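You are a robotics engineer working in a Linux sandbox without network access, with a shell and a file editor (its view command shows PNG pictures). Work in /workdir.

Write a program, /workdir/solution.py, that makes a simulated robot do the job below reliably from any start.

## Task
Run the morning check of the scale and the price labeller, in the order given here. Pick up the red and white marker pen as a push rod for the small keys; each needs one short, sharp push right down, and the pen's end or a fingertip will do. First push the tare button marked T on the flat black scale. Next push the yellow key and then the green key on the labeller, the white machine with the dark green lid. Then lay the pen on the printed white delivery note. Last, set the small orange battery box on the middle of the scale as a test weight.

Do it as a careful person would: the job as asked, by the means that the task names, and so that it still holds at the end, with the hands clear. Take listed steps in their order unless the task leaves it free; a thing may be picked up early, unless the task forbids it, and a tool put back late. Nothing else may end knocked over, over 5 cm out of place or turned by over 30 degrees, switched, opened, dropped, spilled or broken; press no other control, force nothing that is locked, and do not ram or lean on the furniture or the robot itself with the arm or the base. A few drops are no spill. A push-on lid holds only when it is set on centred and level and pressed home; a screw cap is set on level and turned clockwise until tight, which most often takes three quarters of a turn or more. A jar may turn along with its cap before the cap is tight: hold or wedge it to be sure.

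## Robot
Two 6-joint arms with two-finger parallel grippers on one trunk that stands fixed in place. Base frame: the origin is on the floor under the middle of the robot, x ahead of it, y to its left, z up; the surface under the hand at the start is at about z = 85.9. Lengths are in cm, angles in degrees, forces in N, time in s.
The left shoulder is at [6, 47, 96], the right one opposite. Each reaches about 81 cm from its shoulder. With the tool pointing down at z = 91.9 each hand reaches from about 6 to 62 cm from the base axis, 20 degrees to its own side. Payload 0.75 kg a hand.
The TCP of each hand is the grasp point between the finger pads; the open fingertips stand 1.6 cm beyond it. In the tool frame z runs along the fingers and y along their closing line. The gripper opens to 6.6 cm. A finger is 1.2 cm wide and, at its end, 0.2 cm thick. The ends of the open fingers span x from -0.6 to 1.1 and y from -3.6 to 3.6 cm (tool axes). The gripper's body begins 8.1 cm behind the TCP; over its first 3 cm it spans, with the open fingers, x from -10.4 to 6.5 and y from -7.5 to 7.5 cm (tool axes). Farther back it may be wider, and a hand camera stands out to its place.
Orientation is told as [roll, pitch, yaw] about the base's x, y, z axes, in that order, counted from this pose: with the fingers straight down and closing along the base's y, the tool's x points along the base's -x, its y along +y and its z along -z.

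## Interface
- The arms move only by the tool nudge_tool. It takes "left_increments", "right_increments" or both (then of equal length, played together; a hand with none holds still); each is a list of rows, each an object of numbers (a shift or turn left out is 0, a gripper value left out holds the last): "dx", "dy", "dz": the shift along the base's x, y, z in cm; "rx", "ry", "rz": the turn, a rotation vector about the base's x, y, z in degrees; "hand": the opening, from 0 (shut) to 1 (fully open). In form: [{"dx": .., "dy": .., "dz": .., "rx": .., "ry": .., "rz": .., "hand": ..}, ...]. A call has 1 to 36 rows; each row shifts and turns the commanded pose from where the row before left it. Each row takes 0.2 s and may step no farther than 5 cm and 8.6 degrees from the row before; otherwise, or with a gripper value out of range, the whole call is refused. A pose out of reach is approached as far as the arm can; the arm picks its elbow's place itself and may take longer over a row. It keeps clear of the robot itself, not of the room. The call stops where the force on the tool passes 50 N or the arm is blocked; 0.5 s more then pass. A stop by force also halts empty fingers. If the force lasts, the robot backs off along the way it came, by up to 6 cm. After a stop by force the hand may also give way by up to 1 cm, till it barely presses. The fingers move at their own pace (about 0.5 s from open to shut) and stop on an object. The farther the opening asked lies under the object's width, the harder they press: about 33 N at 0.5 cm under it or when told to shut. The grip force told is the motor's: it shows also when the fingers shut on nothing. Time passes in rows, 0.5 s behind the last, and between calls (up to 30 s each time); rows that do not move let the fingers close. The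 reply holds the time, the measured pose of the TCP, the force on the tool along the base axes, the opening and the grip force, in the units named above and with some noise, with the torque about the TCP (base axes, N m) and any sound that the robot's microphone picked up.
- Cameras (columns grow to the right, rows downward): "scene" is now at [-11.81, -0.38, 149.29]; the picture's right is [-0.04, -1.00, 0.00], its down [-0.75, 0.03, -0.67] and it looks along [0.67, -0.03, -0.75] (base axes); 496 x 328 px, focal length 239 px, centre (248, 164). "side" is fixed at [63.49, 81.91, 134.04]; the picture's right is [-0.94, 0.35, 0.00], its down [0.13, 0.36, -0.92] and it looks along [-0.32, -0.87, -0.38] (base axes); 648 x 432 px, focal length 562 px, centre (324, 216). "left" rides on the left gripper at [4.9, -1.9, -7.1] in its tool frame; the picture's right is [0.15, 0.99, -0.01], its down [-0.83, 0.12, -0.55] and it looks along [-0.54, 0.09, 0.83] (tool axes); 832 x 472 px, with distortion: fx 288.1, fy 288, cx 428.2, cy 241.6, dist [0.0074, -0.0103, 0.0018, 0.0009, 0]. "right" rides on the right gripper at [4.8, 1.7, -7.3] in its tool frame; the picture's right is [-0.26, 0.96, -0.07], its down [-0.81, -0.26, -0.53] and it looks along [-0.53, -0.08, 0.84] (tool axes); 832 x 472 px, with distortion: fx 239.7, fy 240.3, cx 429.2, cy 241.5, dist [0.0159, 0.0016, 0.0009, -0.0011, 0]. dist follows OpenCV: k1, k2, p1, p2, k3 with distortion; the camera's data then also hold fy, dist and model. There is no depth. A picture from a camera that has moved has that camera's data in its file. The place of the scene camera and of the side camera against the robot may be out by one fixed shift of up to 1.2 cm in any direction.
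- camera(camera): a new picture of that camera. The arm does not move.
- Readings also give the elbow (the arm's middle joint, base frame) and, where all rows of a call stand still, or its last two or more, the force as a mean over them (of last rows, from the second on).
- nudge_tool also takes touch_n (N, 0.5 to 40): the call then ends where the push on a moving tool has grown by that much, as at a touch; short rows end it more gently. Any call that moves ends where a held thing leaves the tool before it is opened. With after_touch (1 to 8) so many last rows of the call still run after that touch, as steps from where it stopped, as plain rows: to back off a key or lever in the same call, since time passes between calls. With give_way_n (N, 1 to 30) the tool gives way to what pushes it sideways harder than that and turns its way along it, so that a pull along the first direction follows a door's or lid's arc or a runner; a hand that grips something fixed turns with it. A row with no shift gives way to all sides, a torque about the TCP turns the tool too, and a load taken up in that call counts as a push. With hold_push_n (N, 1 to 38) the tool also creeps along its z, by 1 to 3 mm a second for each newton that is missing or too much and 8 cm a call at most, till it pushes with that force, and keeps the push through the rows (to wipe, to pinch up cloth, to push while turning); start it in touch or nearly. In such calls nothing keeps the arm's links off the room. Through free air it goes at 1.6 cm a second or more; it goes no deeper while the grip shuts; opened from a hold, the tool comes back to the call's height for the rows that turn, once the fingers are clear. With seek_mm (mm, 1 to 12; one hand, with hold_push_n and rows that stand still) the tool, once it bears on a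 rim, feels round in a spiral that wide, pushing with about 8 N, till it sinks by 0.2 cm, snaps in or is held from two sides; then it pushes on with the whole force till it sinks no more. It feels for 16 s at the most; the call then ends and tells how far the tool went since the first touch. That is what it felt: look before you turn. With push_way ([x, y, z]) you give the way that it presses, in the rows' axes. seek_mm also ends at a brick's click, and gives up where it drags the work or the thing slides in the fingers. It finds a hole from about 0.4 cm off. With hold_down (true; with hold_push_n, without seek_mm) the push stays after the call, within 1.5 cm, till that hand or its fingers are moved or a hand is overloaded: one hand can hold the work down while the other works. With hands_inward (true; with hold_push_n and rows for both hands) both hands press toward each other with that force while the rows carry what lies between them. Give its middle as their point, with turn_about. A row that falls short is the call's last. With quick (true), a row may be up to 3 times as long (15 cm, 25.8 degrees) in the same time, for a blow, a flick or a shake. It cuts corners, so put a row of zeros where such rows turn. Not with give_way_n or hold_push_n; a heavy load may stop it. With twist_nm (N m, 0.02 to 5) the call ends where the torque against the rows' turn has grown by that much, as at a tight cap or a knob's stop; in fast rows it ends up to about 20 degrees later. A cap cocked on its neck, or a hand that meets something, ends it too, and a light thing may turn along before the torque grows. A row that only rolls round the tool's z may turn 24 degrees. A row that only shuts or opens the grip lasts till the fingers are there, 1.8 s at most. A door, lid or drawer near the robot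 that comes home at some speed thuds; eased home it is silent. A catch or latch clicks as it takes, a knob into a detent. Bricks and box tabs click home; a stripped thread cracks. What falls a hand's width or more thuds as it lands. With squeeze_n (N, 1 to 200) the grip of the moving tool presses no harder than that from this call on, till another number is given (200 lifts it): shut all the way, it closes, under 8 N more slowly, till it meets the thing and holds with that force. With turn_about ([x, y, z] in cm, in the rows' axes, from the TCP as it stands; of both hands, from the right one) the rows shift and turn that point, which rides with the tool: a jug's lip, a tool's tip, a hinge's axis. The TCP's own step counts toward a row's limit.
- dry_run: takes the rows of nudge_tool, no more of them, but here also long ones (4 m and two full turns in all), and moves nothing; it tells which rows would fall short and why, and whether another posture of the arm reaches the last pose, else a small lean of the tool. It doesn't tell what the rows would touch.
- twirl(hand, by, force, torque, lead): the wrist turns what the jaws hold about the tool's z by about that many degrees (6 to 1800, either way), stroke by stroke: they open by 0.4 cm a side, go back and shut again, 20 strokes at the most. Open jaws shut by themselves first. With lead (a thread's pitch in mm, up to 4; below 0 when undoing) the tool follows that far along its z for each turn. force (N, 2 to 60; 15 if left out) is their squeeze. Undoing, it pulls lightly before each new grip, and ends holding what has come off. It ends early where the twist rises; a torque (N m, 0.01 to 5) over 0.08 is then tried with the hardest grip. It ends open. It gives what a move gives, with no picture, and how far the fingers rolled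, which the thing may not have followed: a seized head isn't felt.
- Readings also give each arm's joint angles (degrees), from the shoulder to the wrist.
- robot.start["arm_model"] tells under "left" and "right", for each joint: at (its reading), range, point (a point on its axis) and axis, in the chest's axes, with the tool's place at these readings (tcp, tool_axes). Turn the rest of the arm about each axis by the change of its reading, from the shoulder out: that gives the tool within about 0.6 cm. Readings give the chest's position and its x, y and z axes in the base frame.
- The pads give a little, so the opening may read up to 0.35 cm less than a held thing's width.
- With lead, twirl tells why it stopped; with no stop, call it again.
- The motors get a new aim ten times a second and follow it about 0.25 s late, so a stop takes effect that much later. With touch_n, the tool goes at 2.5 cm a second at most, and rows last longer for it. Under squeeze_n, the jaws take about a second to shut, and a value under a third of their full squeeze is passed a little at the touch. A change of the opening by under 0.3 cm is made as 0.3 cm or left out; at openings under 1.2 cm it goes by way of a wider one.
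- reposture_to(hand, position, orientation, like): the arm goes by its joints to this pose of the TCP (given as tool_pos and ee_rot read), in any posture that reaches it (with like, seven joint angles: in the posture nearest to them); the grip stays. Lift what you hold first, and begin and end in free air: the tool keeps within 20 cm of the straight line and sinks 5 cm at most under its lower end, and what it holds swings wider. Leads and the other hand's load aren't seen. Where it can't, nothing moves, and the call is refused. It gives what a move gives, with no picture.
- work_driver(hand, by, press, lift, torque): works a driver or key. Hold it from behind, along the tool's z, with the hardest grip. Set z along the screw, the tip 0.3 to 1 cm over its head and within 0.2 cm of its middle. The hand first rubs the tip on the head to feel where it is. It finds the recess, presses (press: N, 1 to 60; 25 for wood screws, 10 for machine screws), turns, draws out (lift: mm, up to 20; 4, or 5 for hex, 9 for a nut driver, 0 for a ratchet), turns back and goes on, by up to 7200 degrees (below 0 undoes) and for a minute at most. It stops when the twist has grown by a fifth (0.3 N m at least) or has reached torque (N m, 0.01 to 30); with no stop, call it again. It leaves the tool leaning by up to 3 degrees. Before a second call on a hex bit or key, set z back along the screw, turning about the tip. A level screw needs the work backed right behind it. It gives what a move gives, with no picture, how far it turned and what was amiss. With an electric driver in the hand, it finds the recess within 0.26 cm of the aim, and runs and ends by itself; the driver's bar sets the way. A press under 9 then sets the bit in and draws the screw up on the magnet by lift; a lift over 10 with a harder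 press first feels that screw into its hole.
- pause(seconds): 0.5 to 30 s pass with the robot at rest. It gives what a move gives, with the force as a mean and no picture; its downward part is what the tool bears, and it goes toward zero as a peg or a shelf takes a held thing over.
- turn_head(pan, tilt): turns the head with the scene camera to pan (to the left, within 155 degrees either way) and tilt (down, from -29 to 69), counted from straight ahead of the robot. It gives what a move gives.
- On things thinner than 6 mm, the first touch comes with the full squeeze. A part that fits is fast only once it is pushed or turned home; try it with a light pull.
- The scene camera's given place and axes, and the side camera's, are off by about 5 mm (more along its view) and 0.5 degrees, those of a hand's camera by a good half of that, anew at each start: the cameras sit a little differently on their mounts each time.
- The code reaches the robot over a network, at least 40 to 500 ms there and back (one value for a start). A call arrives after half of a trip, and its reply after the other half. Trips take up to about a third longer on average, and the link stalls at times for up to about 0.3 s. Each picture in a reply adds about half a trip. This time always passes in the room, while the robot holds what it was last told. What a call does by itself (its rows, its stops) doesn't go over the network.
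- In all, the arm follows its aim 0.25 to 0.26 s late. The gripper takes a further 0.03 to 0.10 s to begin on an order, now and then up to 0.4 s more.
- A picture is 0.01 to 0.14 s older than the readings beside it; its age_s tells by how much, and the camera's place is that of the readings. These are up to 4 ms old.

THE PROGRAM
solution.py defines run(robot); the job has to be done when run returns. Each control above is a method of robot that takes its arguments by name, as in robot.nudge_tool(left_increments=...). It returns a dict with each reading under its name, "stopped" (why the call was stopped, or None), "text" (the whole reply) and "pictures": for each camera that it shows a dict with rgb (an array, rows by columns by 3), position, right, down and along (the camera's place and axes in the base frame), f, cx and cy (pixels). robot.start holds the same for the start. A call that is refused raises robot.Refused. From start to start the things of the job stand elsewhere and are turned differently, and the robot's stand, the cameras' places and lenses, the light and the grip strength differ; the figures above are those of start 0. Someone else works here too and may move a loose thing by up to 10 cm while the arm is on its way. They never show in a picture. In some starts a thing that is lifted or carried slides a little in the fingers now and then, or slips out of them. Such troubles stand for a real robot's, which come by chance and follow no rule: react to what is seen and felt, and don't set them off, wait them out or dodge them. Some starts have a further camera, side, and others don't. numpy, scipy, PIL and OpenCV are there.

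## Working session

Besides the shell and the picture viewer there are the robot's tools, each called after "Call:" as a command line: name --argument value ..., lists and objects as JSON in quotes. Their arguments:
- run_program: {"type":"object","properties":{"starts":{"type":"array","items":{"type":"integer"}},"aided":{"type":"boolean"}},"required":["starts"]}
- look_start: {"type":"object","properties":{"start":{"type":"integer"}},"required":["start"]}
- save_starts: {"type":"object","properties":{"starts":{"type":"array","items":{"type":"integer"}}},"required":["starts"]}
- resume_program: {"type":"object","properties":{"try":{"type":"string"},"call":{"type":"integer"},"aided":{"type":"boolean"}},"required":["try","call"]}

Start 0 reads:
t: 0.0
left_tool_pos: [28.21, 6.95, 111.87]
left_ee_rot: [0.6, 0.3, 0.0]
left_contact_force: [0.4, -1.1, 1.3]
left_moment: [0.11, 0.05, 0.01]
left_grip_width: 6.6
left_gripper_force: 0.0
left_joint angles: [61.0, 25.4, 0.0, 42.5, 0.0, 112.8, 61.0]
left_elbow: [14.81, 31.01, 120.59]
right_tool_pos: [28.49, -21.13, 111.95]
right_ee_rot: [-0.5, 0.3, 0.0]
right_contact_force: [-0.3, 0.5, -0.6]
right_moment: [0.03, -0.03, 0.0]
right_grip_width: 6.6
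right_gripper_force: 0.1
right_joint angles: [49.1, -1.7, 0.0, 80.6, -0.1, 101.7, 48.9]
right_elbow: [9.3, -43.2, 126.2]
chest position: [-0.01, 0.01, 96.0]
chest axes: [[1.0, 0.0, 0.0], [0.0, 1.0, 0.0], [0.0, 0.0, 1.0]]
head pan, tilt: [-2.5, 48.2]
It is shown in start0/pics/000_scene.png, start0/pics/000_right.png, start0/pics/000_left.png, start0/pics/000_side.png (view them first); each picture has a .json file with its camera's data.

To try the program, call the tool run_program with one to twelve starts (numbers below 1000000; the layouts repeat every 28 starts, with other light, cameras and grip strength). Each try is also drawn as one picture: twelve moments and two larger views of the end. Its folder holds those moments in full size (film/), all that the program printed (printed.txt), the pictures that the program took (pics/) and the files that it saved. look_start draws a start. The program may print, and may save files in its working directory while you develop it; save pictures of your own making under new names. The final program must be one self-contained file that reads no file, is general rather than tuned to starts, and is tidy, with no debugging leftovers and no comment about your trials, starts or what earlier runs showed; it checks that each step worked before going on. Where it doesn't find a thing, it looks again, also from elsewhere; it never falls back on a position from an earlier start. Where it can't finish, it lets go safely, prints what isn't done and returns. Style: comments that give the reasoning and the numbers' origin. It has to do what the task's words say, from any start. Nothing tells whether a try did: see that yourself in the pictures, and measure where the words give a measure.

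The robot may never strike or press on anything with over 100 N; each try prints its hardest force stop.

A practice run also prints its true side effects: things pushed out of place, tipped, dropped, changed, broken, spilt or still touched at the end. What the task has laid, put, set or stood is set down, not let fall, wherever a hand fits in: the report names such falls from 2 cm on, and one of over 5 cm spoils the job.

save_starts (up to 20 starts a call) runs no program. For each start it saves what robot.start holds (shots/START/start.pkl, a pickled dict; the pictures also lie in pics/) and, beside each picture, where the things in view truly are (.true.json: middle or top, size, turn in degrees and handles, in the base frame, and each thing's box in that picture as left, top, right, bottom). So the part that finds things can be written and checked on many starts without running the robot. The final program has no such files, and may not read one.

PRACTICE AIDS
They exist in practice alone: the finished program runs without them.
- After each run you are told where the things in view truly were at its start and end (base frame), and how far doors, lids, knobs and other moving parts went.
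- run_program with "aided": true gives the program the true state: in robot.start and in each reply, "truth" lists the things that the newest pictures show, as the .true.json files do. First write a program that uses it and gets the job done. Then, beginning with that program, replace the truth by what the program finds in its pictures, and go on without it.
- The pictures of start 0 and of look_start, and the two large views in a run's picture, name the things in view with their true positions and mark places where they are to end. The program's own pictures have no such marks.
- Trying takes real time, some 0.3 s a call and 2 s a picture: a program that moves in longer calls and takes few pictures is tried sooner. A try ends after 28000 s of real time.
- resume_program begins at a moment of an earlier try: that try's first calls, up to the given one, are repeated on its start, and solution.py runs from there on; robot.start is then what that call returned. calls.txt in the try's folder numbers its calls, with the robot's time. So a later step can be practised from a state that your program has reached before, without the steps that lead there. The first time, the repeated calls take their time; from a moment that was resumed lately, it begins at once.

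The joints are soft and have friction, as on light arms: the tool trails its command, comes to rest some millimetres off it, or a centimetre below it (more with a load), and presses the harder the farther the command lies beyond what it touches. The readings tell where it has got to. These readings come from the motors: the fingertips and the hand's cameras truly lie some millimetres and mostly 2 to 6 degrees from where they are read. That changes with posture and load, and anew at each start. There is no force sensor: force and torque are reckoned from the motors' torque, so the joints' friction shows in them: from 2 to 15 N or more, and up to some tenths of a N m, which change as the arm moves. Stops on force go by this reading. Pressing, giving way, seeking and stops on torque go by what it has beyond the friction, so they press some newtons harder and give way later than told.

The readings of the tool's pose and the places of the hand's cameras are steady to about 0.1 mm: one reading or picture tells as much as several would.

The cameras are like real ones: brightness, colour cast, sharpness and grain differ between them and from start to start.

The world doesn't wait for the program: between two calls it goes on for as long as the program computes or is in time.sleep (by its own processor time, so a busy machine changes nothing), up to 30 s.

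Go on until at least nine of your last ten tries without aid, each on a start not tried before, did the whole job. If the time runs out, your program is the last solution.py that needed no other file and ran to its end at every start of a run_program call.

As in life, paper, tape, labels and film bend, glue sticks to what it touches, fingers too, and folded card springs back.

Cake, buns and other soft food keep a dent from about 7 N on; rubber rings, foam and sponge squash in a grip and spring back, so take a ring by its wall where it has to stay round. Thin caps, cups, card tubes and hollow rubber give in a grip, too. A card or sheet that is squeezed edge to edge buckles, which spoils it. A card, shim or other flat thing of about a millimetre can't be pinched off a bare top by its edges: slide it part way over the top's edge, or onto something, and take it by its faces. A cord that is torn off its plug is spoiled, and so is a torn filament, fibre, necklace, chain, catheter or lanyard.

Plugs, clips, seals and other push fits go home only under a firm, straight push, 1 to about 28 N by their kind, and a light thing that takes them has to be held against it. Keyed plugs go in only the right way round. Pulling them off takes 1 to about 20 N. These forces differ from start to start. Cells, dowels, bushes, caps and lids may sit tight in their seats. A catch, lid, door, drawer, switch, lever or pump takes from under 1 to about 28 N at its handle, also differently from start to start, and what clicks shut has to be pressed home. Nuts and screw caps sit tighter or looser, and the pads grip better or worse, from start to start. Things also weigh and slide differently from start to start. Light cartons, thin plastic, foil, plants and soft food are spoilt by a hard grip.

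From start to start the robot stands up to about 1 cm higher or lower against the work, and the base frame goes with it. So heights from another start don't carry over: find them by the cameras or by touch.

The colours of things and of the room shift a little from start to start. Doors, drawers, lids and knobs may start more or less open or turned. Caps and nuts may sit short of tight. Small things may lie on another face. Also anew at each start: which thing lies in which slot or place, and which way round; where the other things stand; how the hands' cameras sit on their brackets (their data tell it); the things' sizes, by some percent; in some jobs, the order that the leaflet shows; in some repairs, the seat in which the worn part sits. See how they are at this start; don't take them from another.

```bash
cd /workdir; ls -laR . | head -50; cat start0/pics/*.json; nproc; free -g; python3 -c "import cv2, scipy, numpy; print(cv2.__version__, scipy.__version__, numpy.__version__)"; pip list 2>/dev/null
```

```text
.:
total 16
drwxr-xr-x  4 agent agent 4096 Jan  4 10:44 .
drwxr-xr-x 22 root  root  4096 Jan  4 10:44 ..
drwxr-xr-x  2 agent agent 4096 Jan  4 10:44 pics
drwxr-xr-x  3 agent agent 4096 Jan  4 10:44 start0

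./pics:
total 8
drwxr-xr-x 2 agent agent 4096 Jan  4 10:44 .
drwxr-xr-x 4 agent agent 4096 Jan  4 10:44 ..

./start0:
total 12
drwxr-xr-x 3 agent agent 4096 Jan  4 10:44 .
drwxr-xr-x 4 agent agent 4096 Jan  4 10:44 ..
drwxr-xr-x 2 agent agent 4096 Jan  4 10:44 pics

./start0/pics:
total 1476
drwxr-xr-x 2 agent agent   4096 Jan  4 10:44 .
drwxr-xr-x 3 agent agent   4096 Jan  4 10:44 ..
-rw-r--r-- 1 agent agent    270 Jan  1  1970 000_left.json
-rw-r--r-- 1 agent agent 403093 Jan  1  1970 000_left.png
-rw-r--r-- 1 agent agent    274 Jan  1  1970 000_right.json
-rw-r--r-- 1 agent agent 429936 Jan  1  1970 000_right.png
-rw-r--r-- 1 agent agent    196 Jan  1  1970 000_scene.json
-rw-r--r-- 1 agent agent 234017 Jan  1  1970 000_scene.png
-rw-r--r-- 1 agent agent    194 Jan  1  1970 000_side.json
-rw-r--r-- 1 agent agent 412692 Jan  1  1970 000_side.png
{"position": [23.43, 5.0, 118.93], "right": [-0.1503, 0.9884, 0.0216], "down": [0.828, 0.1139, 0.549], "along": [0.5402, 0.1004, -0.8355], "f": 288.1, "cx": 428.2, "cy": 241.6, "fy": 288.0, "dist": [0.0074, -0.0103, 0.0018, 0.0009, 0], "model": "radial", "age_s": 0.033}{"position": [23.64, -19.35, 119.25], "right": [0.2628, 0.9628, 0.0631], "down": [0.809, -0.2555, 0.5295], "along": [0.5259, -0.0882, -0.846], "f": 239.7, "cx": 429.2, "cy": 241.5, "fy": 240.3, "dist": [0.0159, 0.0016, 0.0009, -0.0011, 0], "model": "radial", "age_s": 0.042}{"position": [-11.81, -0.38, 149.29], "right": [-0.0432, -0.9991, 0.0], "down": [-0.7453, 0.0322, -0.6659], "along": [0.6653, -0.0288, -0.746], "f": 238.7, "cx": 248.0, "cy": 164.0, "age_s": 0.03}{"position": [63.49, 81.91, 134.04], "right": [-0.9378, 0.3472, 0.0], "down": [0.1323, 0.3573, -0.9246], "along": [-0.3211, -0.8671, -0.381], "f": 562.5, "cx": 324.0, "cy": 216.0, "age_s": 0.06}2
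               total        used        free      shared  buff/cache   available
Mem:               3           0           3           0           0           3
Swap:              0           0           0
4.12.0 1.16.1 2.3.5
```

View /workdir/start0/pics/000_scene.png

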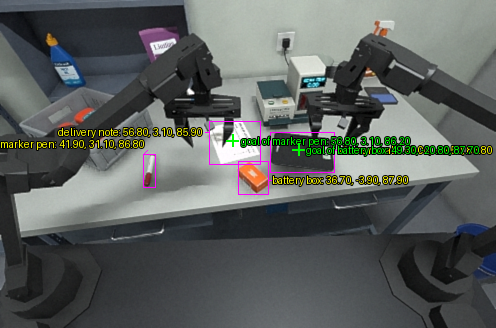

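View /workdir/start0/pics/000_right.png

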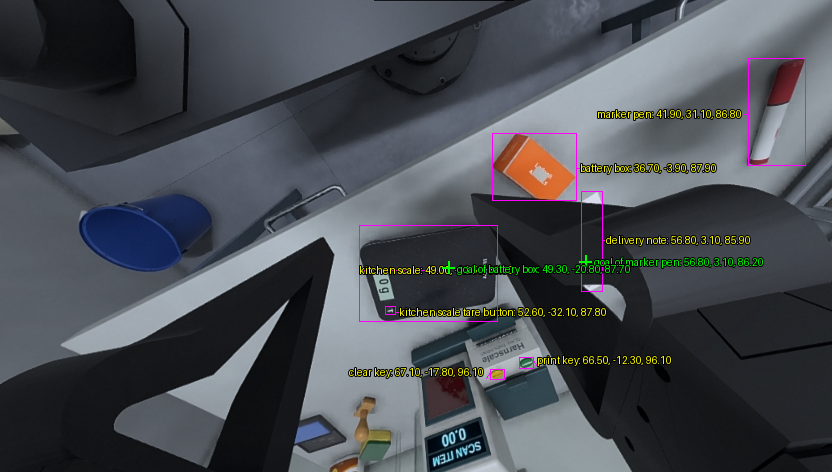

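View /workdir/start0/pics/000_left.png

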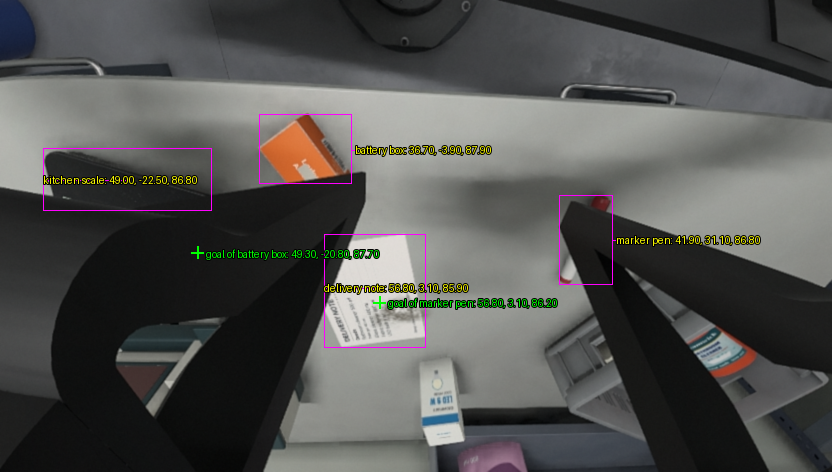

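View /workdir/start0/pics/000_side.png

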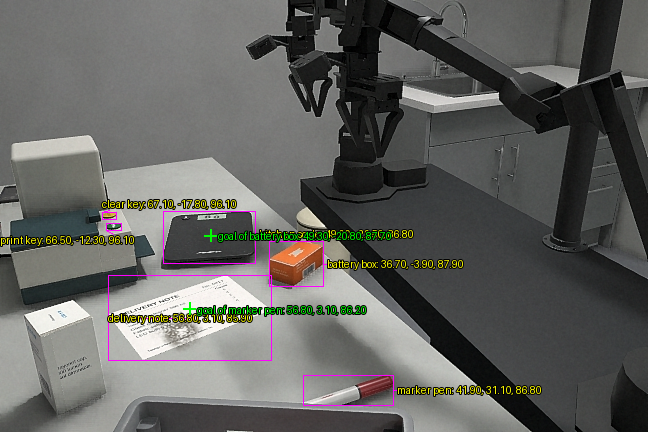

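Call:
save_starts --starts '[0,1,2,3,4,5,6,7,8,9,10,11,12,13,14,15,16,17,18,19]'

```text
shots/0: start.pkl, pics/000_scene.true.json, pics/000_right.true.json, pics/000_left.true.json, pics/000_side.true.json
shots/1: start.pkl, pics/000_scene.true.json, pics/000_right.true.json, pics/000_left.true.json, pics/000_side.true.json
shots/2: start.pkl, pics/000_scene.true.json, pics/000_right.true.json, pics/000_left.true.json, pics/000_side.true.json
shots/3: start.pkl, pics/000_scene.true.json, pics/000_right.true.json, pics/000_left.true.json, pics/000_side.true.json
shots/4: start.pkl, pics/000_scene.true.json, pics/000_right.true.json, pics/000_left.true.json, pics/000_side.true.json
shots/5: start.pkl, pics/000_scene.true.json, pics/000_right.true.json, pics/000_left.true.json, pics/000_side.true.json
shots/6: start.pkl, pics/000_scene.true.json, pics/000_right.true.json, pics/000_left.true.json, pics/000_side.true.json
shots/7: start.pkl, pics/000_scene.true.json, pics/000_right.true.json, pics/000_left.true.json, pics/000_side.true.json
shots/8: start.pkl, pics/000_scene.true.json, pics/000_right.true.json, pics/000_left.true.json, pics/000_side.true.json
shots/9: start.pkl, pics/000_scene.true.json, pics/000_right.true.json, pics/000_left.true.json, pics/000_side.true.json
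shots/10: start.pkl, pics/000_scene.true.json, pics/000_right.true.json, pics/000_left.true.json, pics/000_side.true.json
shots/11: start.pkl, pics/000_scene.true.json, pics/000_right.true.json, pics/000_left.true.json, pics/000_side.true.json
shots/12: start.pkl, pics/000_scene.true.json, pics/000_right.true.json, pics/000_left.true.json, pics/000_side.true.json
shots/13: start.pkl, pics/000_scene.true.json, pics/000_right.true.json, pics/000_left.true.json, pics/000_side.true.json
shots/14: start.pkl, pics/000_scene.true.json, pics/000_right.true.json, pics/000_left.true.json, pics/000_side.true.json
shots/15: start.pkl, pics/000_scene.true.json, pics/000_right.true.json, pics/000_left.true.json, pics/000_side.true.json
shots/16: start.pkl, pics/000_scene.true.json, pics/000_right.true.json, pics/000_left.true.json, pics/000_side.true.json
shots/17: start.pkl, pics/000_scene.true.json, pics/000_right.true.json, pics/000_left.true.json, pics/000_side.true.json
shots/18: start.pkl, pics/000_scene.true.json, pics/000_right.true.json, pics/000_left.true.json, pics/000_side.true.json
shots/19: start.pkl, pics/000_scene.true.json, pics/000_right.true.json, pics/000_left.true.json, pics/000_side.true.json
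```

```bash
cd /workdir; ls shots/0/pics; cat shots/0/pics/000_scene.true.json; echo; cat shots/0/pics/000_right.true.json; echo; python3 -c "
import pickle
d=pickle.load(open('shots/0/start.pkl','rb'))
for k,v in d.items():
    if k=='pictures':
        for c,p in v.items():
            print(c,{a:(b if a!='rgb' else b.shape) for a,b in p.items()})
    else: print(k,repr(v))
"
```

```text
000_left.json
000_left.png
000_left.true.json
000_right.json
000_right.png
000_right.true.json
000_scene.json
000_scene.png
000_scene.true.json
000_side.json
000_side.png
000_side.true.json
{"time_s": 0.0, "things": [{"name": "marker pen", "centre": [41.9, 31.1, 86.8], "size": [13.5, 2.0, 1.8], "yaw": -175.0, "tilt": 0, "foot_top_z": [85.9, 87.7], "box": [143, 154, 155, 187]}, {"name": "kitchen scale tare button", "centre": [52.6, -32.1, 87.8], "handles": [[52.6, -32.1, 88.0]], "moves": "slides", "axis": [0.0, 0.0, -1.0], "now": -0.0, "shut_open": [0.0, 0.2]}, {"name": "clear key", "centre": [67.1, -17.8, 96.1], "handles": [[67.1, -17.8, 96.3]], "moves": "slides", "axis": [0.0, 0.0, -1.0], "now": -0.0, "shut_open": [0.0, 0.2]}, {"name": "print key", "centre": [66.5, -12.3, 96.1], "handles": [[66.5, -12.3, 96.3]], "moves": "slides", "axis": [0.0, 0.0, -1.0], "now": -0.0, "shut_open": [0.0, 0.2]}, {"name": "delivery note", "centre": [56.8, 3.1, 85.9], "size": [21.0, 14.8, 0.0], "yaw": -163.0, "tilt": 0, "foot_top_z": [85.9, 85.9], "box": [209, 121, 260, 164]}, {"name": "battery box", "centre": [36.7, -3.9, 87.9], "size": [9.5, 5.2, 4.0], "yaw": 38.0, "tilt": 0, "foot_top_z": [85.9, 89.9], "box": [238, 161, 268, 194]}, {"name": "kitchen scale pan", "top": [49.3, -20.8, 87.7], "size": [14.6, 14.0], "yaw": -12.0}, {"name": "kitchen scale", "centre": [49.0, -22.5, 86.8], "size": [17.0, 22.0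, 1.8], "yaw": -12.0, "tilt": 0, "foot_top_z": [85.9, 87.7], "box": [270, 132, 334, 172]}]}
{"time_s": 0.0, "things": [{"name": "marker pen", "centre": [41.9, 31.1, 86.8], "size": [13.5, 2.0, 1.8], "yaw": -175.0, "tilt": 0, "foot_top_z": [85.9, 87.7], "box": [748, 58, 805, 165]}, {"name": "kitchen scale tare button", "centre": [52.6, -32.1, 87.8], "handles": [[52.6, -32.1, 88.0]], "moves": "slides", "axis": [0.0, 0.0, -1.0], "now": -0.0, "shut_open": [0.0, 0.2], "box": [385, 306, 395, 314]}, {"name": "clear key", "centre": [67.1, -17.8, 96.1], "handles": [[67.1, -17.8, 96.3]], "moves": "slides", "axis": [0.0, 0.0, -1.0], "now": -0.0, "shut_open": [0.0, 0.2], "box": [490, 369, 504, 379]}, {"name": "print key", "centre": [66.5, -12.3, 96.1], "handles": [[66.5, -12.3, 96.3]], "moves": "slides", "axis": [0.0, 0.0, -1.0], "now": -0.0, "shut_open": [0.0, 0.2], "box": [519, 357, 533, 368]}, {"name": "delivery note", "centre": [56.8, 3.1, 85.9], "size": [21.0, 14.8, 0.0], "yaw": -163.0, "tilt": 0, "foot_top_z": [85.9, 85.9], "box": [581, 191, 602, 291]}, {"name": "battery box", "centre": [36.7, -3.9, 87.9], "size": [9.5, 5.2, 4.0], "yaw": 38.0, "tilt": 0, "foot_top_z": [85.9, 89.9], "box": [492, 133, 576, 200]}, {"name": "kitchen scale pan", "top": [49.3, -20.8, 87.7], "size": [14.6, 14.0], "yaw": -12.0}, {"name": "kitchen scale", "centre": [49.0, -22.5, 86.8], "size": [17.0, 22.0, 1.8], "yaw": -12.0, "tilt": 0, "foot_top_z": [85.9, 87.7], "box": [359, 225, 497, 321]}]}
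stopped None
text 't: 0.0\nleft_tool_pos: [28.21, 6.95, 111.87]\nleft_ee_rot: [0.6, 0.3, 0.0]\nleft_contact_force: [0.4, -1.1, 1.3]\nleft_moment: [0.11, 0.05, 0.01]\nleft_grip_width: 6.6\nleft_gripper_force: 0.0\nleft_joint angles: [61.0, 25.4, 0.0, 42.5, 0.0, 112.8, 61.0]\nleft_elbow: [14.81, 31.01, 120.59]\nright_tool_pos: [28.49, -21.13, 111.95]\nright_ee_rot: [-0.5, 0.3, 0.0]\nright_contact_force: [-0.3, 0.5, -0.6]\nright_moment: [0.03, -0.03, 0.0]\nright_grip_width: 6.6\nright_gripper_force: 0.1\nright_joint angles: [49.1, -1.7, 0.0, 80.6, -0.1, 101.7, 48.9]\nright_elbow: [9.3, -43.2, 126.2]\nchest position: [-0.01, 0.01, 96.0]\nchest axes: [[1.0, 0.0, 0.0], [0.0, 1.0, 0.0], [0.0, 0.0, 1.0]]\nhead pan, tilt: [-2.5, 48.2]'
t 0.0
left_tool_pos [28.21, 6.95, 111.87]
left_ee_rot [0.6, 0.3, 0.0]
left_contact_force [0.4, -1.1, 1.3]
left_moment [0.11, 0.05, 0.01]
left_grip_width 6.6
left_gripper_force 0.0
left_joint angles [61.0, 25.4, 0.0, 42.5, 0.0, 112.8, 61.0]
left_elbow [14.81, 31.01, 120.59]
right_tool_pos [28.49, -21.13, 111.95]
right_ee_rot [-0.5, 0.3, 0.0]
right_contact_force [-0.3, 0.5, -0.6]
right_moment [0.03, -0.03, 0.0]
right_grip_width 6.6
right_gripper_force 0.1
right_joint angles [49.1, -1.7, 0.0, 80.6, -0.1, 101.7, 48.9]
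right_elbow [9.3, -43.2, 126.2]
chest position [-0.01, 0.01, 96.0]
chest axes [[1.0, 0.0, 0.0], [0.0, 1.0, 0.0], [0.0, 0.0, 1.0]]
head pan, tilt [-2.5, 48.2]
scene {'position': array([-11.81,  -0.38, 149.29]), 'right': array([-0.0432, -0.9991,  0.    ]), 'down': array([-0.7453,  0.0322, -0.6659]), 'along': array([ 0.6653, -0.0288, -0.746 ]), 'f': 238.7, 'cx': 248.0, 'cy': 164.0, 'age_s': 0.03, 'rgb': (328, 496, 3)}
right {'position': array([ 23.64, -19.35, 119.25]), 'right': array([0.2628, 0.9628, 0.0631]), 'down': array([ 0.809 , -0.2555,  0.5295]), 'along': array([ 0.5259, -0.0882, -0.846 ]), 'f': 239.7, 'cx': 429.2, 'cy': 241.5, 'fy': 240.3, 'dist': array([ 0.0159,  0.0016,  0.0009, -0.0011,  0.    ]), 'model': 'radial', 'age_s': 0.042, 'rgb': (472, 832, 3)}
left {'position': array([ 23.43,   5.  , 118.93]), 'right': array([-0.1503,  0.9884,  0.0216]), 'down': array([0.828 , 0.1139, 0.549 ]), 'along': array([ 0.5402,  0.1004, -0.8355]), 'f': 288.1, 'cx': 428.2, 'cy': 241.6, 'fy': 288.0, 'dist': array([ 0.0074, -0.0103,  0.0018,  0.0009,  0.    ]), 'model': 'radial', 'age_s': 0.033, 'rgb': (472, 832, 3)}
side {'position': array([ 63.49,  81.91, 134.04]), 'right': array([-0.9378,  0.3472,  0.    ]), 'down': array([ 0.1323,  0.3573, -0.9246]), 'along': array([-0.3211, -0.8671, -0.381 ]), 'f': 562.5, 'cx': 324.0, 'cy': 216.0, 'age_s': 0.06, 'rgb': (432, 648, 3)}
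arm_model {'left': {'at': [61.01, 25.38, 0.0, 42.51, -0.02, 112.79, 60.96], 'range': [[-175.0, 175.0], [-104.0, 70.0], [0.0, 0.0], [2.0, 178.0], [-175.0, 175.0], [-105.0, 126.0], [-175.0, 175.0]], 'point': [[6.0, 47.0, -4.81], [6.0, 47.0, 0.0], [6.0, 47.0, 0.0], [14.84, 31.05, 24.55], [23.82, 14.84, 32.08], [28.31, 6.73, 35.84], [28.25, 6.84, 25.37]], 'axis': [[0.0, 0.0, -1.0], [0.8747, 0.4846, 0.0], [0.0, 0.0, 0.0], [0.8747, 0.4846, 0.0], [-0.449, 0.8104, -0.3763], [0.8747, 0.4847, 0.0003], [0.0055, -0.0105, 0.9999]], 'slides': [False, False, False, False, False, False, False], 'tcp': [28.21, 6.94, 15.87], 'tool_axes': [[-1.0, -0.0001, 0.0047], [-0.0001, 0.9999, 0.0106], [-0.0047, 0.0105, -0.9999]]}, 'right': {'at': [49.05, -1.7, 0.0, 80.61, -0.08, 101.75, 48.95], 'range': [[-175.0, 175.0], [-104.0, 70.0], [0.0, 0.0], [2.0, 178.0], [-175.0, 175.0], [-105.0, 126.0], [-175.0, 175.0]], 'point': [[6.0, -47.0, -4.8], [6.0, -47.0, 0.0], [6.0, -47.0, 0.0], [9.32, -43.18, 30.16], [22.18, -28.35, 34.01], [28.61, -20.94, 35.94], [28.54, -21.04, 25.46]], 'axis': [[0.0, 0.0, 1.0], [-0.7553, 0.6554, 0.0], [0.0, 0.0, 0.0], [-0.7553, 0.6554, 0.0], [0.6431, 0.7412, 0.1924], [-0.7551, 0.6556, -0.0014], [-0.0065, -0.0096, -0.9999]], 'slides': [False, False, False, False, False, False, False], 'tcp': [28.49, -21.13, 15.96], 'tool_axes': [[-1.0, -0.0007, 0.0057], [-0.0008, 1.0, -0.0096], [-0.0057, -0.0096, -0.9999]]}}
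```

```bash
cd /workdir; mkdir -p dev; cat > dev/mont.py <<'E'
import sys,cv2,numpy as np
def mont(ims,cols,w=None,labels=None):
    ims=[cv2.imread(i) if isinstance(i,str) else i for i in ims]
    w=w or ims[0].shape[1]
    ims=[cv2.resize(i,(w,int(i.shape[0]*w/i.shape[1])),interpolation=cv2.INTER_AREA if w<i.shape[1] else cv2.INTER_CUBIC) for i in ims]
    h=max(i.shape[0] for i in ims)
    rows=(len(ims)+cols-1)//cols
    o=np.zeros((rows*h,cols*w,3),np.uint8)
    for k,i in enumerate(ims):
        r,c=divmod(k,cols)
        o[r*h:r*h+i.shape[0],c*w:(c+1)*w]=i
        if labels: cv2.putText(o,str(labels[k]),(c*w+3,r*h+14),0,0.5,(0,255,255),1)
    return o
if __name__=='__main__':
    out,cols,w=sys.argv[1],int(sys.argv[2]),int(sys.argv[3])
    cv2.imwrite(out,mont(sys.argv[4:],cols,w,['/'.join(s.replace('/pics','').split('/')[-2:]) for s in sys.argv[4:]]))
E
python3 dev/mont.py dev/m1.png 4 496 $(for i in $(seq 0 11); do echo shots/$i/pics/000_scene.png; done)
python3 dev/mont.py dev/m2.png 4 496 $(for i in $(seq 12 19); do echo shots/$i/pics/000_scene.png; done)
```

```text
(no output)
```

View /workdir/dev/m1.png

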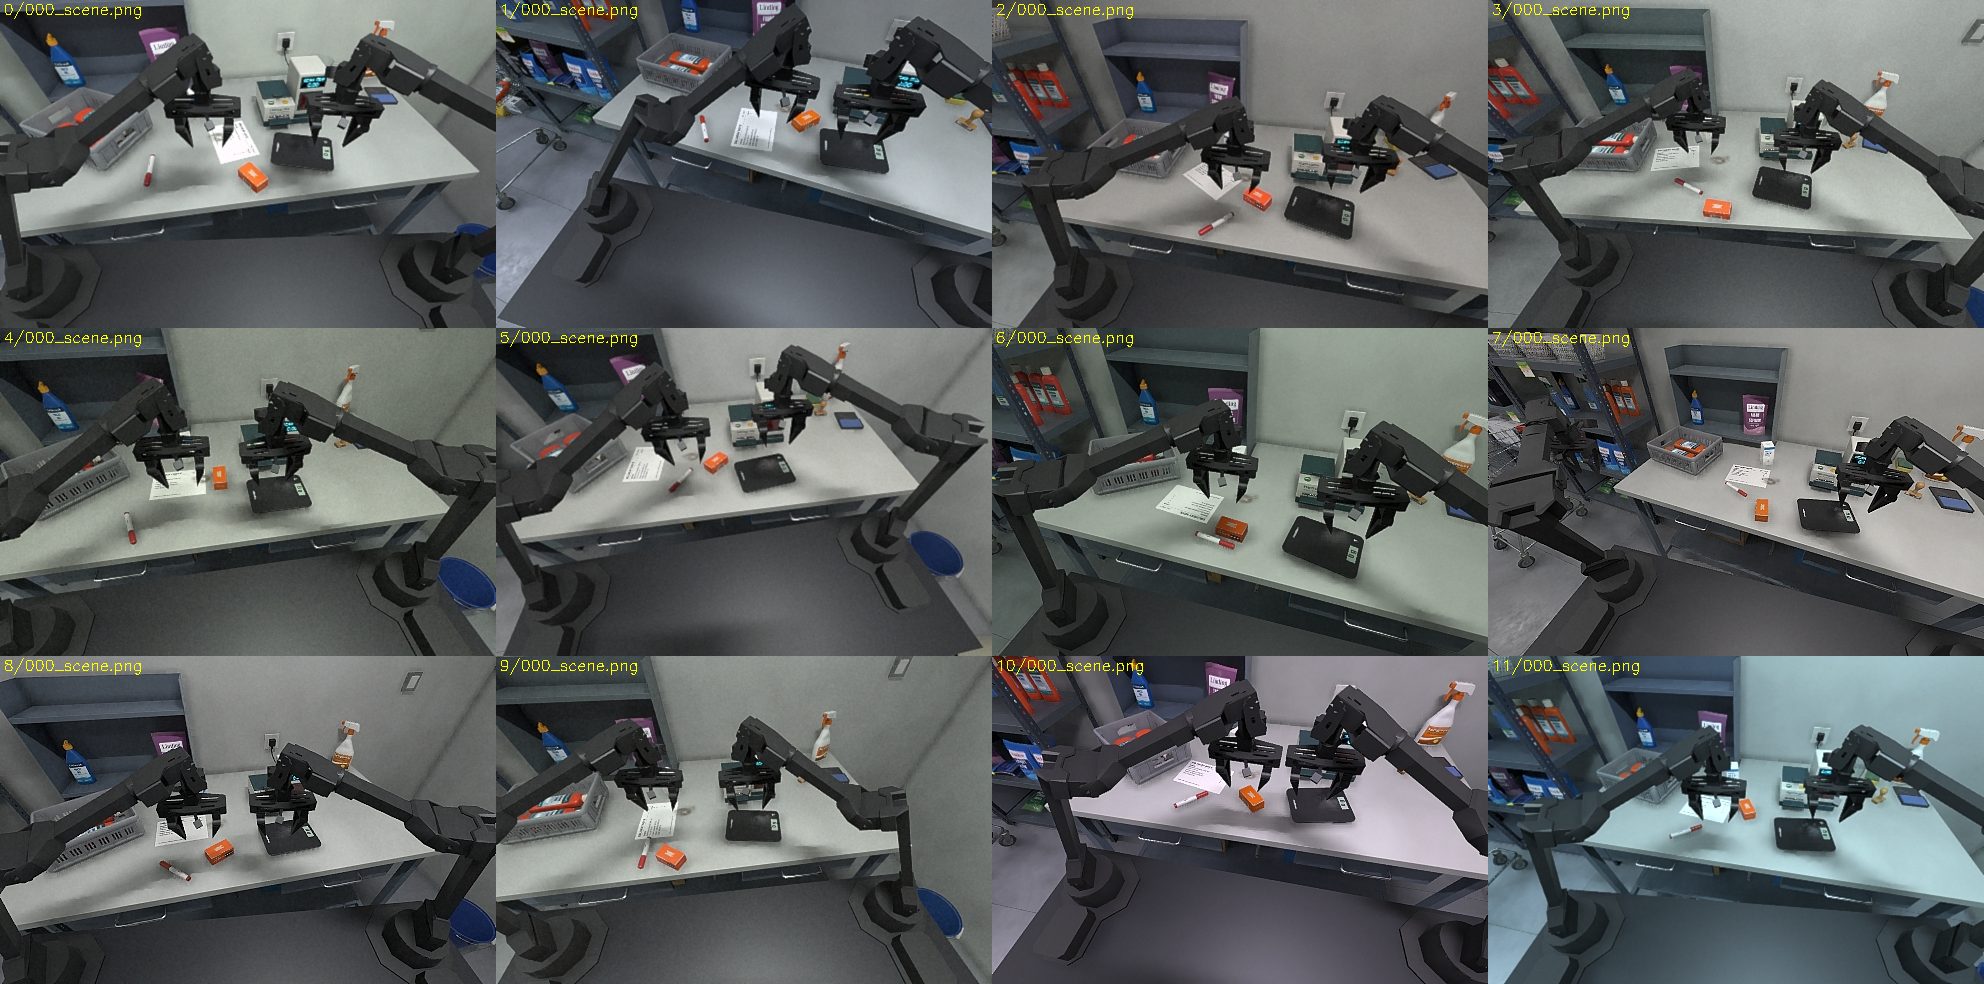

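View /workdir/dev/m2.png

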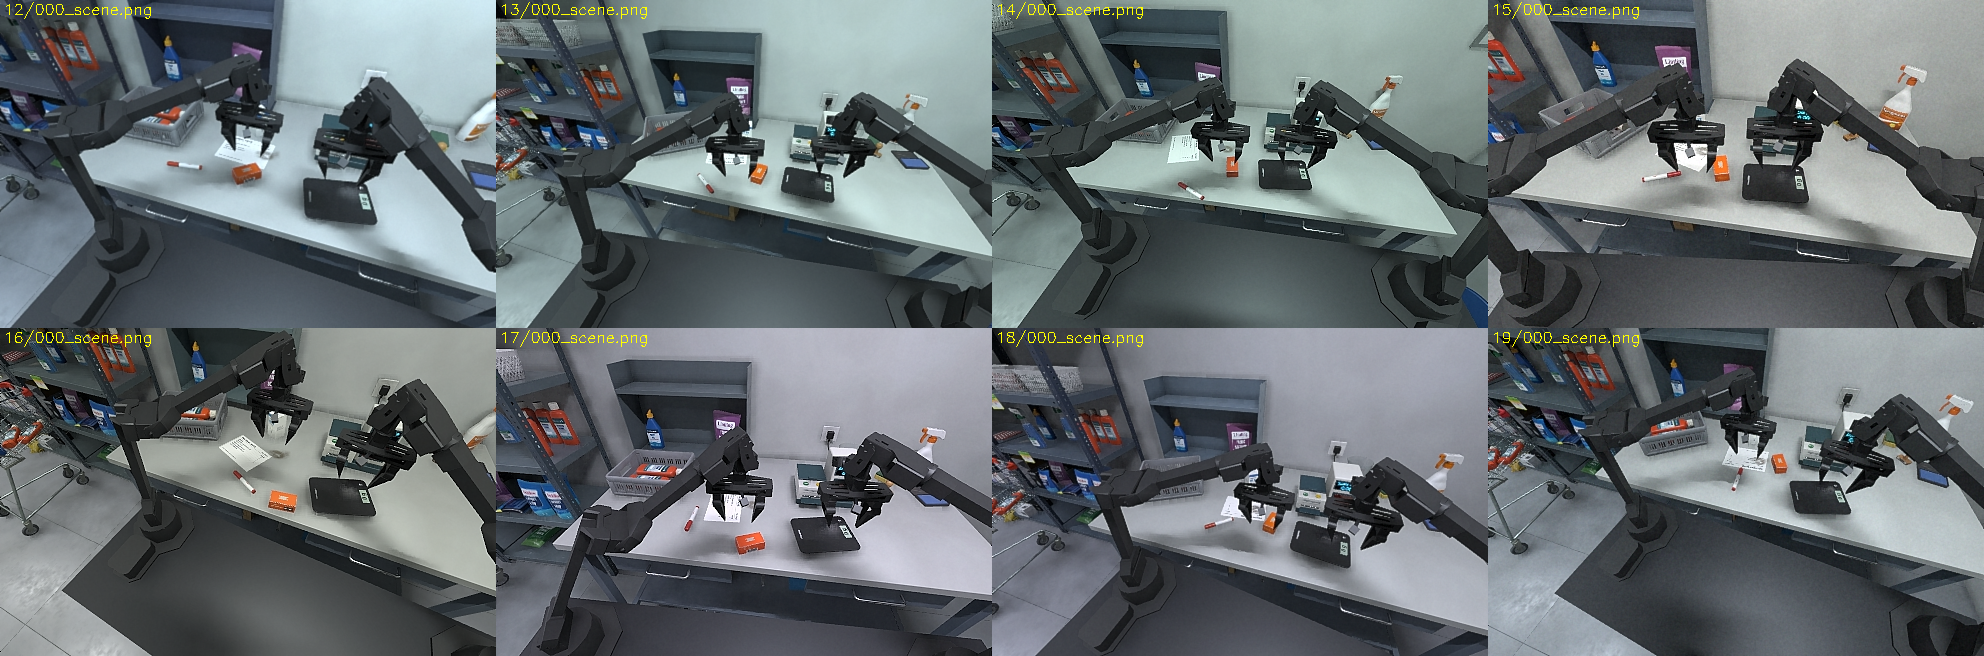

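Call:
save_starts --starts '[20,21,22,23,24,25,26,27,28,29,30,31,35,56,57,63]'

```text
shots/20: start.pkl, pics/000_scene.true.json, pics/000_right.true.json, pics/000_left.true.json, pics/000_side.true.json
shots/21: start.pkl, pics/000_scene.true.json, pics/000_right.true.json, pics/000_left.true.json, pics/000_side.true.json
shots/22: start.pkl, pics/000_scene.true.json, pics/000_right.true.json, pics/000_left.true.json, pics/000_side.true.json
shots/23: start.pkl, pics/000_scene.true.json, pics/000_right.true.json, pics/000_left.true.json, pics/000_side.true.json
shots/24: start.pkl, pics/000_scene.true.json, pics/000_right.true.json, pics/000_left.true.json, pics/000_side.true.json
shots/25: start.pkl, pics/000_scene.true.json, pics/000_right.true.json, pics/000_left.true.json, pics/000_side.true.json
shots/26: start.pkl, pics/000_scene.true.json, pics/000_right.true.json, pics/000_left.true.json, pics/000_side.true.json
shots/27: start.pkl, pics/000_scene.true.json, pics/000_right.true.json, pics/000_left.true.json, pics/000_side.true.json
shots/28: start.pkl, pics/000_scene.true.json, pics/000_right.true.json, pics/000_left.true.json, pics/000_side.true.json
shots/29: start.pkl, pics/000_scene.true.json, pics/000_right.true.json, pics/000_left.true.json, pics/000_side.true.json
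shots/30: start.pkl, pics/000_scene.true.json, pics/000_right.true.json, pics/000_left.true.json, pics/000_side.true.json
shots/31: start.pkl, pics/000_scene.true.json, pics/000_right.true.json, pics/000_left.true.json, pics/000_side.true.json
shots/35: start.pkl, pics/000_scene.true.json, pics/000_right.true.json, pics/000_left.true.json, pics/000_side.true.json
shots/56: start.pkl, pics/000_scene.true.json, pics/000_right.true.json, pics/000_left.true.json, pics/000_side.true.json
shots/57: start.pkl, pics/000_scene.true.json, pics/000_right.true.json, pics/000_left.true.json, pics/000_side.true.json
shots/63: start.pkl, pics/000_scene.true.json, pics/000_right.true.json, pics/000_left.true.json, pics/000_side.true.json
```

```bash
cd /workdir; cat > dev/tab.py <<'E'
import json,glob,pickle,os
for s in sorted(int(x) for x in os.listdir('shots')):
    T={}
    for f in glob.glob(f'shots/{s}/pics/*.true.json'):
        for t in json.load(open(f))['things']: T[t['name']]=t
    d=pickle.load(open(f'shots/{s}/start.pkl','rb'))
    def g(n,sz=False):
        t=T.get(n)
        if not t: return '-'
        c=t.get('centre') or t.get('top')
        return f"{c[0]:.0f},{c[1]:.0f}"+(f"@{t['yaw']:.0f}" if 'yaw' in t else '')+(('['+','.join(map(str,t['size']))+']') if sz else '')
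    print(s,'z',T['delivery note']['centre'][2],'pen',g('marker pen',1),'note',g('delivery note'),'box',g('battery box',1),'sc',g('kitchen scale'),'T',g('kitchen scale tare button'),'Y',g('clear key'),'G',g('print key'),'side' in d['pictures'], set(T)-{'marker pen','delivery note','battery box','kitchen scale','kitchen scale pan','kitchen scale tare button','clear key','print key'} or '')
E
python3 dev/tab.py
```

```text
0 z 85.9 pen 42,31@-175[13.5,2.0,1.8] note 57,3@-163 box 37,-4@38[9.5,5.2,4.0] sc 49,-22@-12 T 53,-32 Y 67,-18 G 66,-12 True 
1 z 86.1 pen 44,32@28[13.5,2.0,1.8] note 49,13@3 box 55,-5@135[9.5,5.2,4.0] sc 45,-22@3 T 51,-30 Y 65,-24 G 65,-18 True 
2 z 85.1 pen 32,19@137[13.5,2.0,1.8] note 55,26@-123 box 45,6@-118[9.5,5.2,4.0] sc 44,-16@-15 T 47,-25 Y 62,-14 G 62,-8 True {'right bench drawer', 'price labeller', 'labeller roll lid'}
3 z 86.4 pen 37,26@66[13.5,2.0,1.8] note 54,36@-77 box 27,12@87[9.5,5.2,4.0] sc 40,-12@-10 T 44,-21 Y 60,-10 G 60,-5 True {'right bench drawer', 'boxed bulb', 'price labeller', 'labeller roll lid'}
4 z 86.5 pen 35,32@-158[13.5,2.0,1.8] note 55,17@-89 box 53,1@0[9.5,5.2,4.0] sc 43,-20@1 T 48,-29 Y 62,-19 G 61,-14 True 
5 z 86.5 pen 43,15@142[13.5,2.0,1.8] note 57,30@-7 box 49,0@129[9.5,5.2,4.0] sc 41,-18@6 T 47,-26 Y 61,-17 G 61,-11 True {'right bench drawer', 'price labeller', 'labeller roll lid'}
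6 z 85.5 pen 37,22@-100[13.5,2.0,1.8] note 53,37@82 box 42,18@-99[9.5,5.2,4.0] sc 43,-12@-14 T 47,-21 Y 64,-10 G 64,-4 True {'right bench drawer'}
7 z 86.5 pen 56,22@-120[13.5,2.0,1.8] note 70,18@-92 box 45,7@-172[9.5,5.2,4.0] sc 50,-19@9 T 56,-26 Y 69,-21 G 70,-15 True 
8 z 85.8 pen 34,22@55[13.5,2.0,1.8] note 56,22@-82 box 41,6@-59[9.5,5.2,4.0] sc 47,-22@8 T 54,-30 Y 66,-18 G 65,-13 True 
9 z 85.7 pen 35,31@180[13.5,2.0,1.8] note 52,30@1 box 31,21@-123[9.5,5.2,4.0] sc 43,-11@-8 T 48,-20 Y 62,-8 G 62,-3 True {'price labeller', 'labeller roll lid'}
10 z 86.3 pen 42,31@-47[13.5,2.0,1.8] note 57,30@-102 box 46,9@43[9.5,5.2,4.0] sc 48,-16@13 T 56,-23 Y 66,-15 G 66,-9 True 
11 z 86.0 pen 44,26@-60[13.5,2.0,1.8] note 60,20@-103 box 58,2@-159[9.5,5.2,4.0] sc 46,-21@2 T 52,-29 Y 64,-21 G 65,-16 True {'right bench drawer', 'price labeller'}
12 z 85.5 pen 40,47@100[13.5,2.0,1.8] note 57,29@-92 box 43,23@131[9.5,5.2,4.0] sc 43,-9@12 T 50,-16 Y 63,-7 G 62,-2 True {'price labeller', 'labeller roll lid'}
13 z 86.6 pen 44,28@-135[13.5,2.0,1.8] note 67,22@96 box 52,4@-14[9.5,5.2,4.0] sc 50,-18@-8 T 54,-27 Y 70,-19 G 70,-14 True 
14 z 85.0 pen 30,28@65[13.5,2.0,1.8] note 56,40@-164 box 44,13@-169[9.5,5.2,4.0] sc 44,-10@6 T 50,-18 Y 63,-9 G 63,-3 True {'right bench drawer'}
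15 z 86.4 pen 45,29@-73[13.5,2.0,1.8] note 60,23@-115 box 49,8@11[9.5,5.2,4.0] sc 44,-11@-1 T 49,-20 Y 62,-11 G 63,-6 True {'right bench drawer', 'price labeller'}
16 z 86.4 pen 35,29@62[13.5,2.0,1.8] note 52,38@-115 box 31,12@-79[9.5,5.2,4.0] sc 44,-6@21 T 52,-12 Y 63,-4 G 63,2 True 
17 z 86.6 pen 52,29@177[13.5,2.0,1.8] note 62,17@-179 box 40,4@112[9.5,5.2,4.0] sc 48,-23@10 T 55,-31 Y 67,-23 G 68,-18 True 
18 z 85.2 pen 40,36@137[13.5,2.0,1.8] note 55,30@102 box 49,14@173[9.5,5.2,4.0] sc 46,-7@0 T 52,-16 Y 65,-2 G 64,3 True 
19 z 86.4 pen 40,24@7[13.5,2.0,1.8] note 55,26@99 box 55,9@-152[9.5,5.2,4.0] sc 43,-11@21 T 51,-17 Y 63,-8 G 63,-2 True 
20 z 86.5 pen 40,34@111[13.5,2.0,1.8] note 53,28@-89 box 30,22@10[9.5,5.2,4.0] sc 42,-10@6 T 48,-18 Y 60,-8 G 60,-3 True {'right bench drawer', 'price labeller', 'labeller roll lid'}
21 z 86.5 pen 40,39@106[13.5,2.0,1.8] note 52,22@105 box 34,22@159[9.5,5.2,4.0] sc 39,-10@5 T 46,-19 Y 58,-8 G 58,-3 True {'right bench drawer', 'boxed bulb', 'price labeller', 'labeller roll lid'}
22 z 85.3 pen 37,12@-107[13.5,2.0,1.8] note 62,22@-15 box 60,-7@137[9.5,5.2,4.0] sc 45,-24@-12 T 49,-34 Y 64,-24 G 65,-18 True 
23 z 86.1 pen 31,38@110[13.5,2.0,1.8] note 53,31@116 box 33,18@8[9.5,5.2,4.0] sc 42,-8@8 T 48,-15 Y 62,-7 G 62,-2 True {'right bench drawer', 'price labeller'}
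24 z 86.1 pen 34,45@-176[13.5,2.0,1.8] note 51,26@112 box 28,7@30[9.5,5.2,4.0] sc 39,-9@-2 T 44,-18 Y 59,-8 G 59,-2 True {'right bench drawer', 'boxed bulb', 'price labeller', 'labeller roll lid'}
25 z 86.8 pen 35,16@-142[13.5,2.0,1.8] note 52,31@-75 box 36,4@72[9.5,5.2,4.0] sc 44,-14@9 T 51,-22 Y 64,-12 G 64,-7 True 
26 z 86.0 pen 30,26@62[13.5,2.0,1.8] note 55,34@-101 box 48,16@-156[9.5,5.2,4.0] sc 43,-5@8 T 50,-13 Y 62,-3 G 62,2 True {'right bench drawer', 'boxed bulb', 'price labeller'}
27 z 86.1 pen 40,24@-88[13.5,2.0,1.8] note 52,13@89 box 37,6@-83[9.5,5.2,4.0] sc 40,-16@13 T 48,-23 Y 60,-15 G 60,-10 True {'price labeller', 'labeller roll lid'}
28 z 85.9 pen 42,31@-175[13.5,2.0,1.8] note 57,3@-163 box 37,-4@38[9.5,5.2,4.0] sc 49,-22@-12 T 53,-32 Y 67,-18 G 66,-12 True 
29 z 86.1 pen 44,32@28[13.5,2.0,1.8] note 49,13@3 box 55,-5@135[9.5,5.2,4.0] sc 45,-22@3 T 51,-30 Y 65,-24 G 65,-18 True 
30 z 85.1 pen 32,19@137[13.5,2.0,1.8] note 55,26@-123 box 45,6@-118[9.5,5.2,4.0] sc 44,-16@-14 T 47,-25 Y 62,-14 G 62,-8 True 
31 z 86.4 pen 37,26@66[13.5,2.0,1.8] note 54,36@-77 box 27,12@87[9.5,5.2,4.0] sc 40,-12@-10 T 44,-21 Y 60,-10 G 60,-5 True {'price labeller', 'labeller roll lid'}
35 z 86.5 pen 56,22@-120[13.5,2.0,1.8] note 70,18@-92 box 45,7@-172[9.5,5.2,4.0] sc 50,-19@9 T 56,-26 Y 69,-21 G 70,-15 True 
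56 z 85.9 pen 42,31@-175[13.5,2.0,1.8] note 57,3@-163 box 37,-4@38[9.5,5.2,4.0] sc 49,-23@-12 T 53,-32 Y 67,-18 G 66,-12 True 
57 z 86.1 pen 44,32@28[13.5,2.0,1.8] note 49,13@3 box 55,-5@135[9.5,5.2,4.0] sc 45,-22@3 T 51,-30 Y 65,-24 G 65,-18 True {'price labeller'}
63 z 86.5 pen 56,22@-120[13.5,2.0,1.8] note 70,18@-92 box 45,7@-172[9.5,5.2,4.0] sc 50,-19@9 T 56,-26 Y 69,-21 G 70,-15 True 
```

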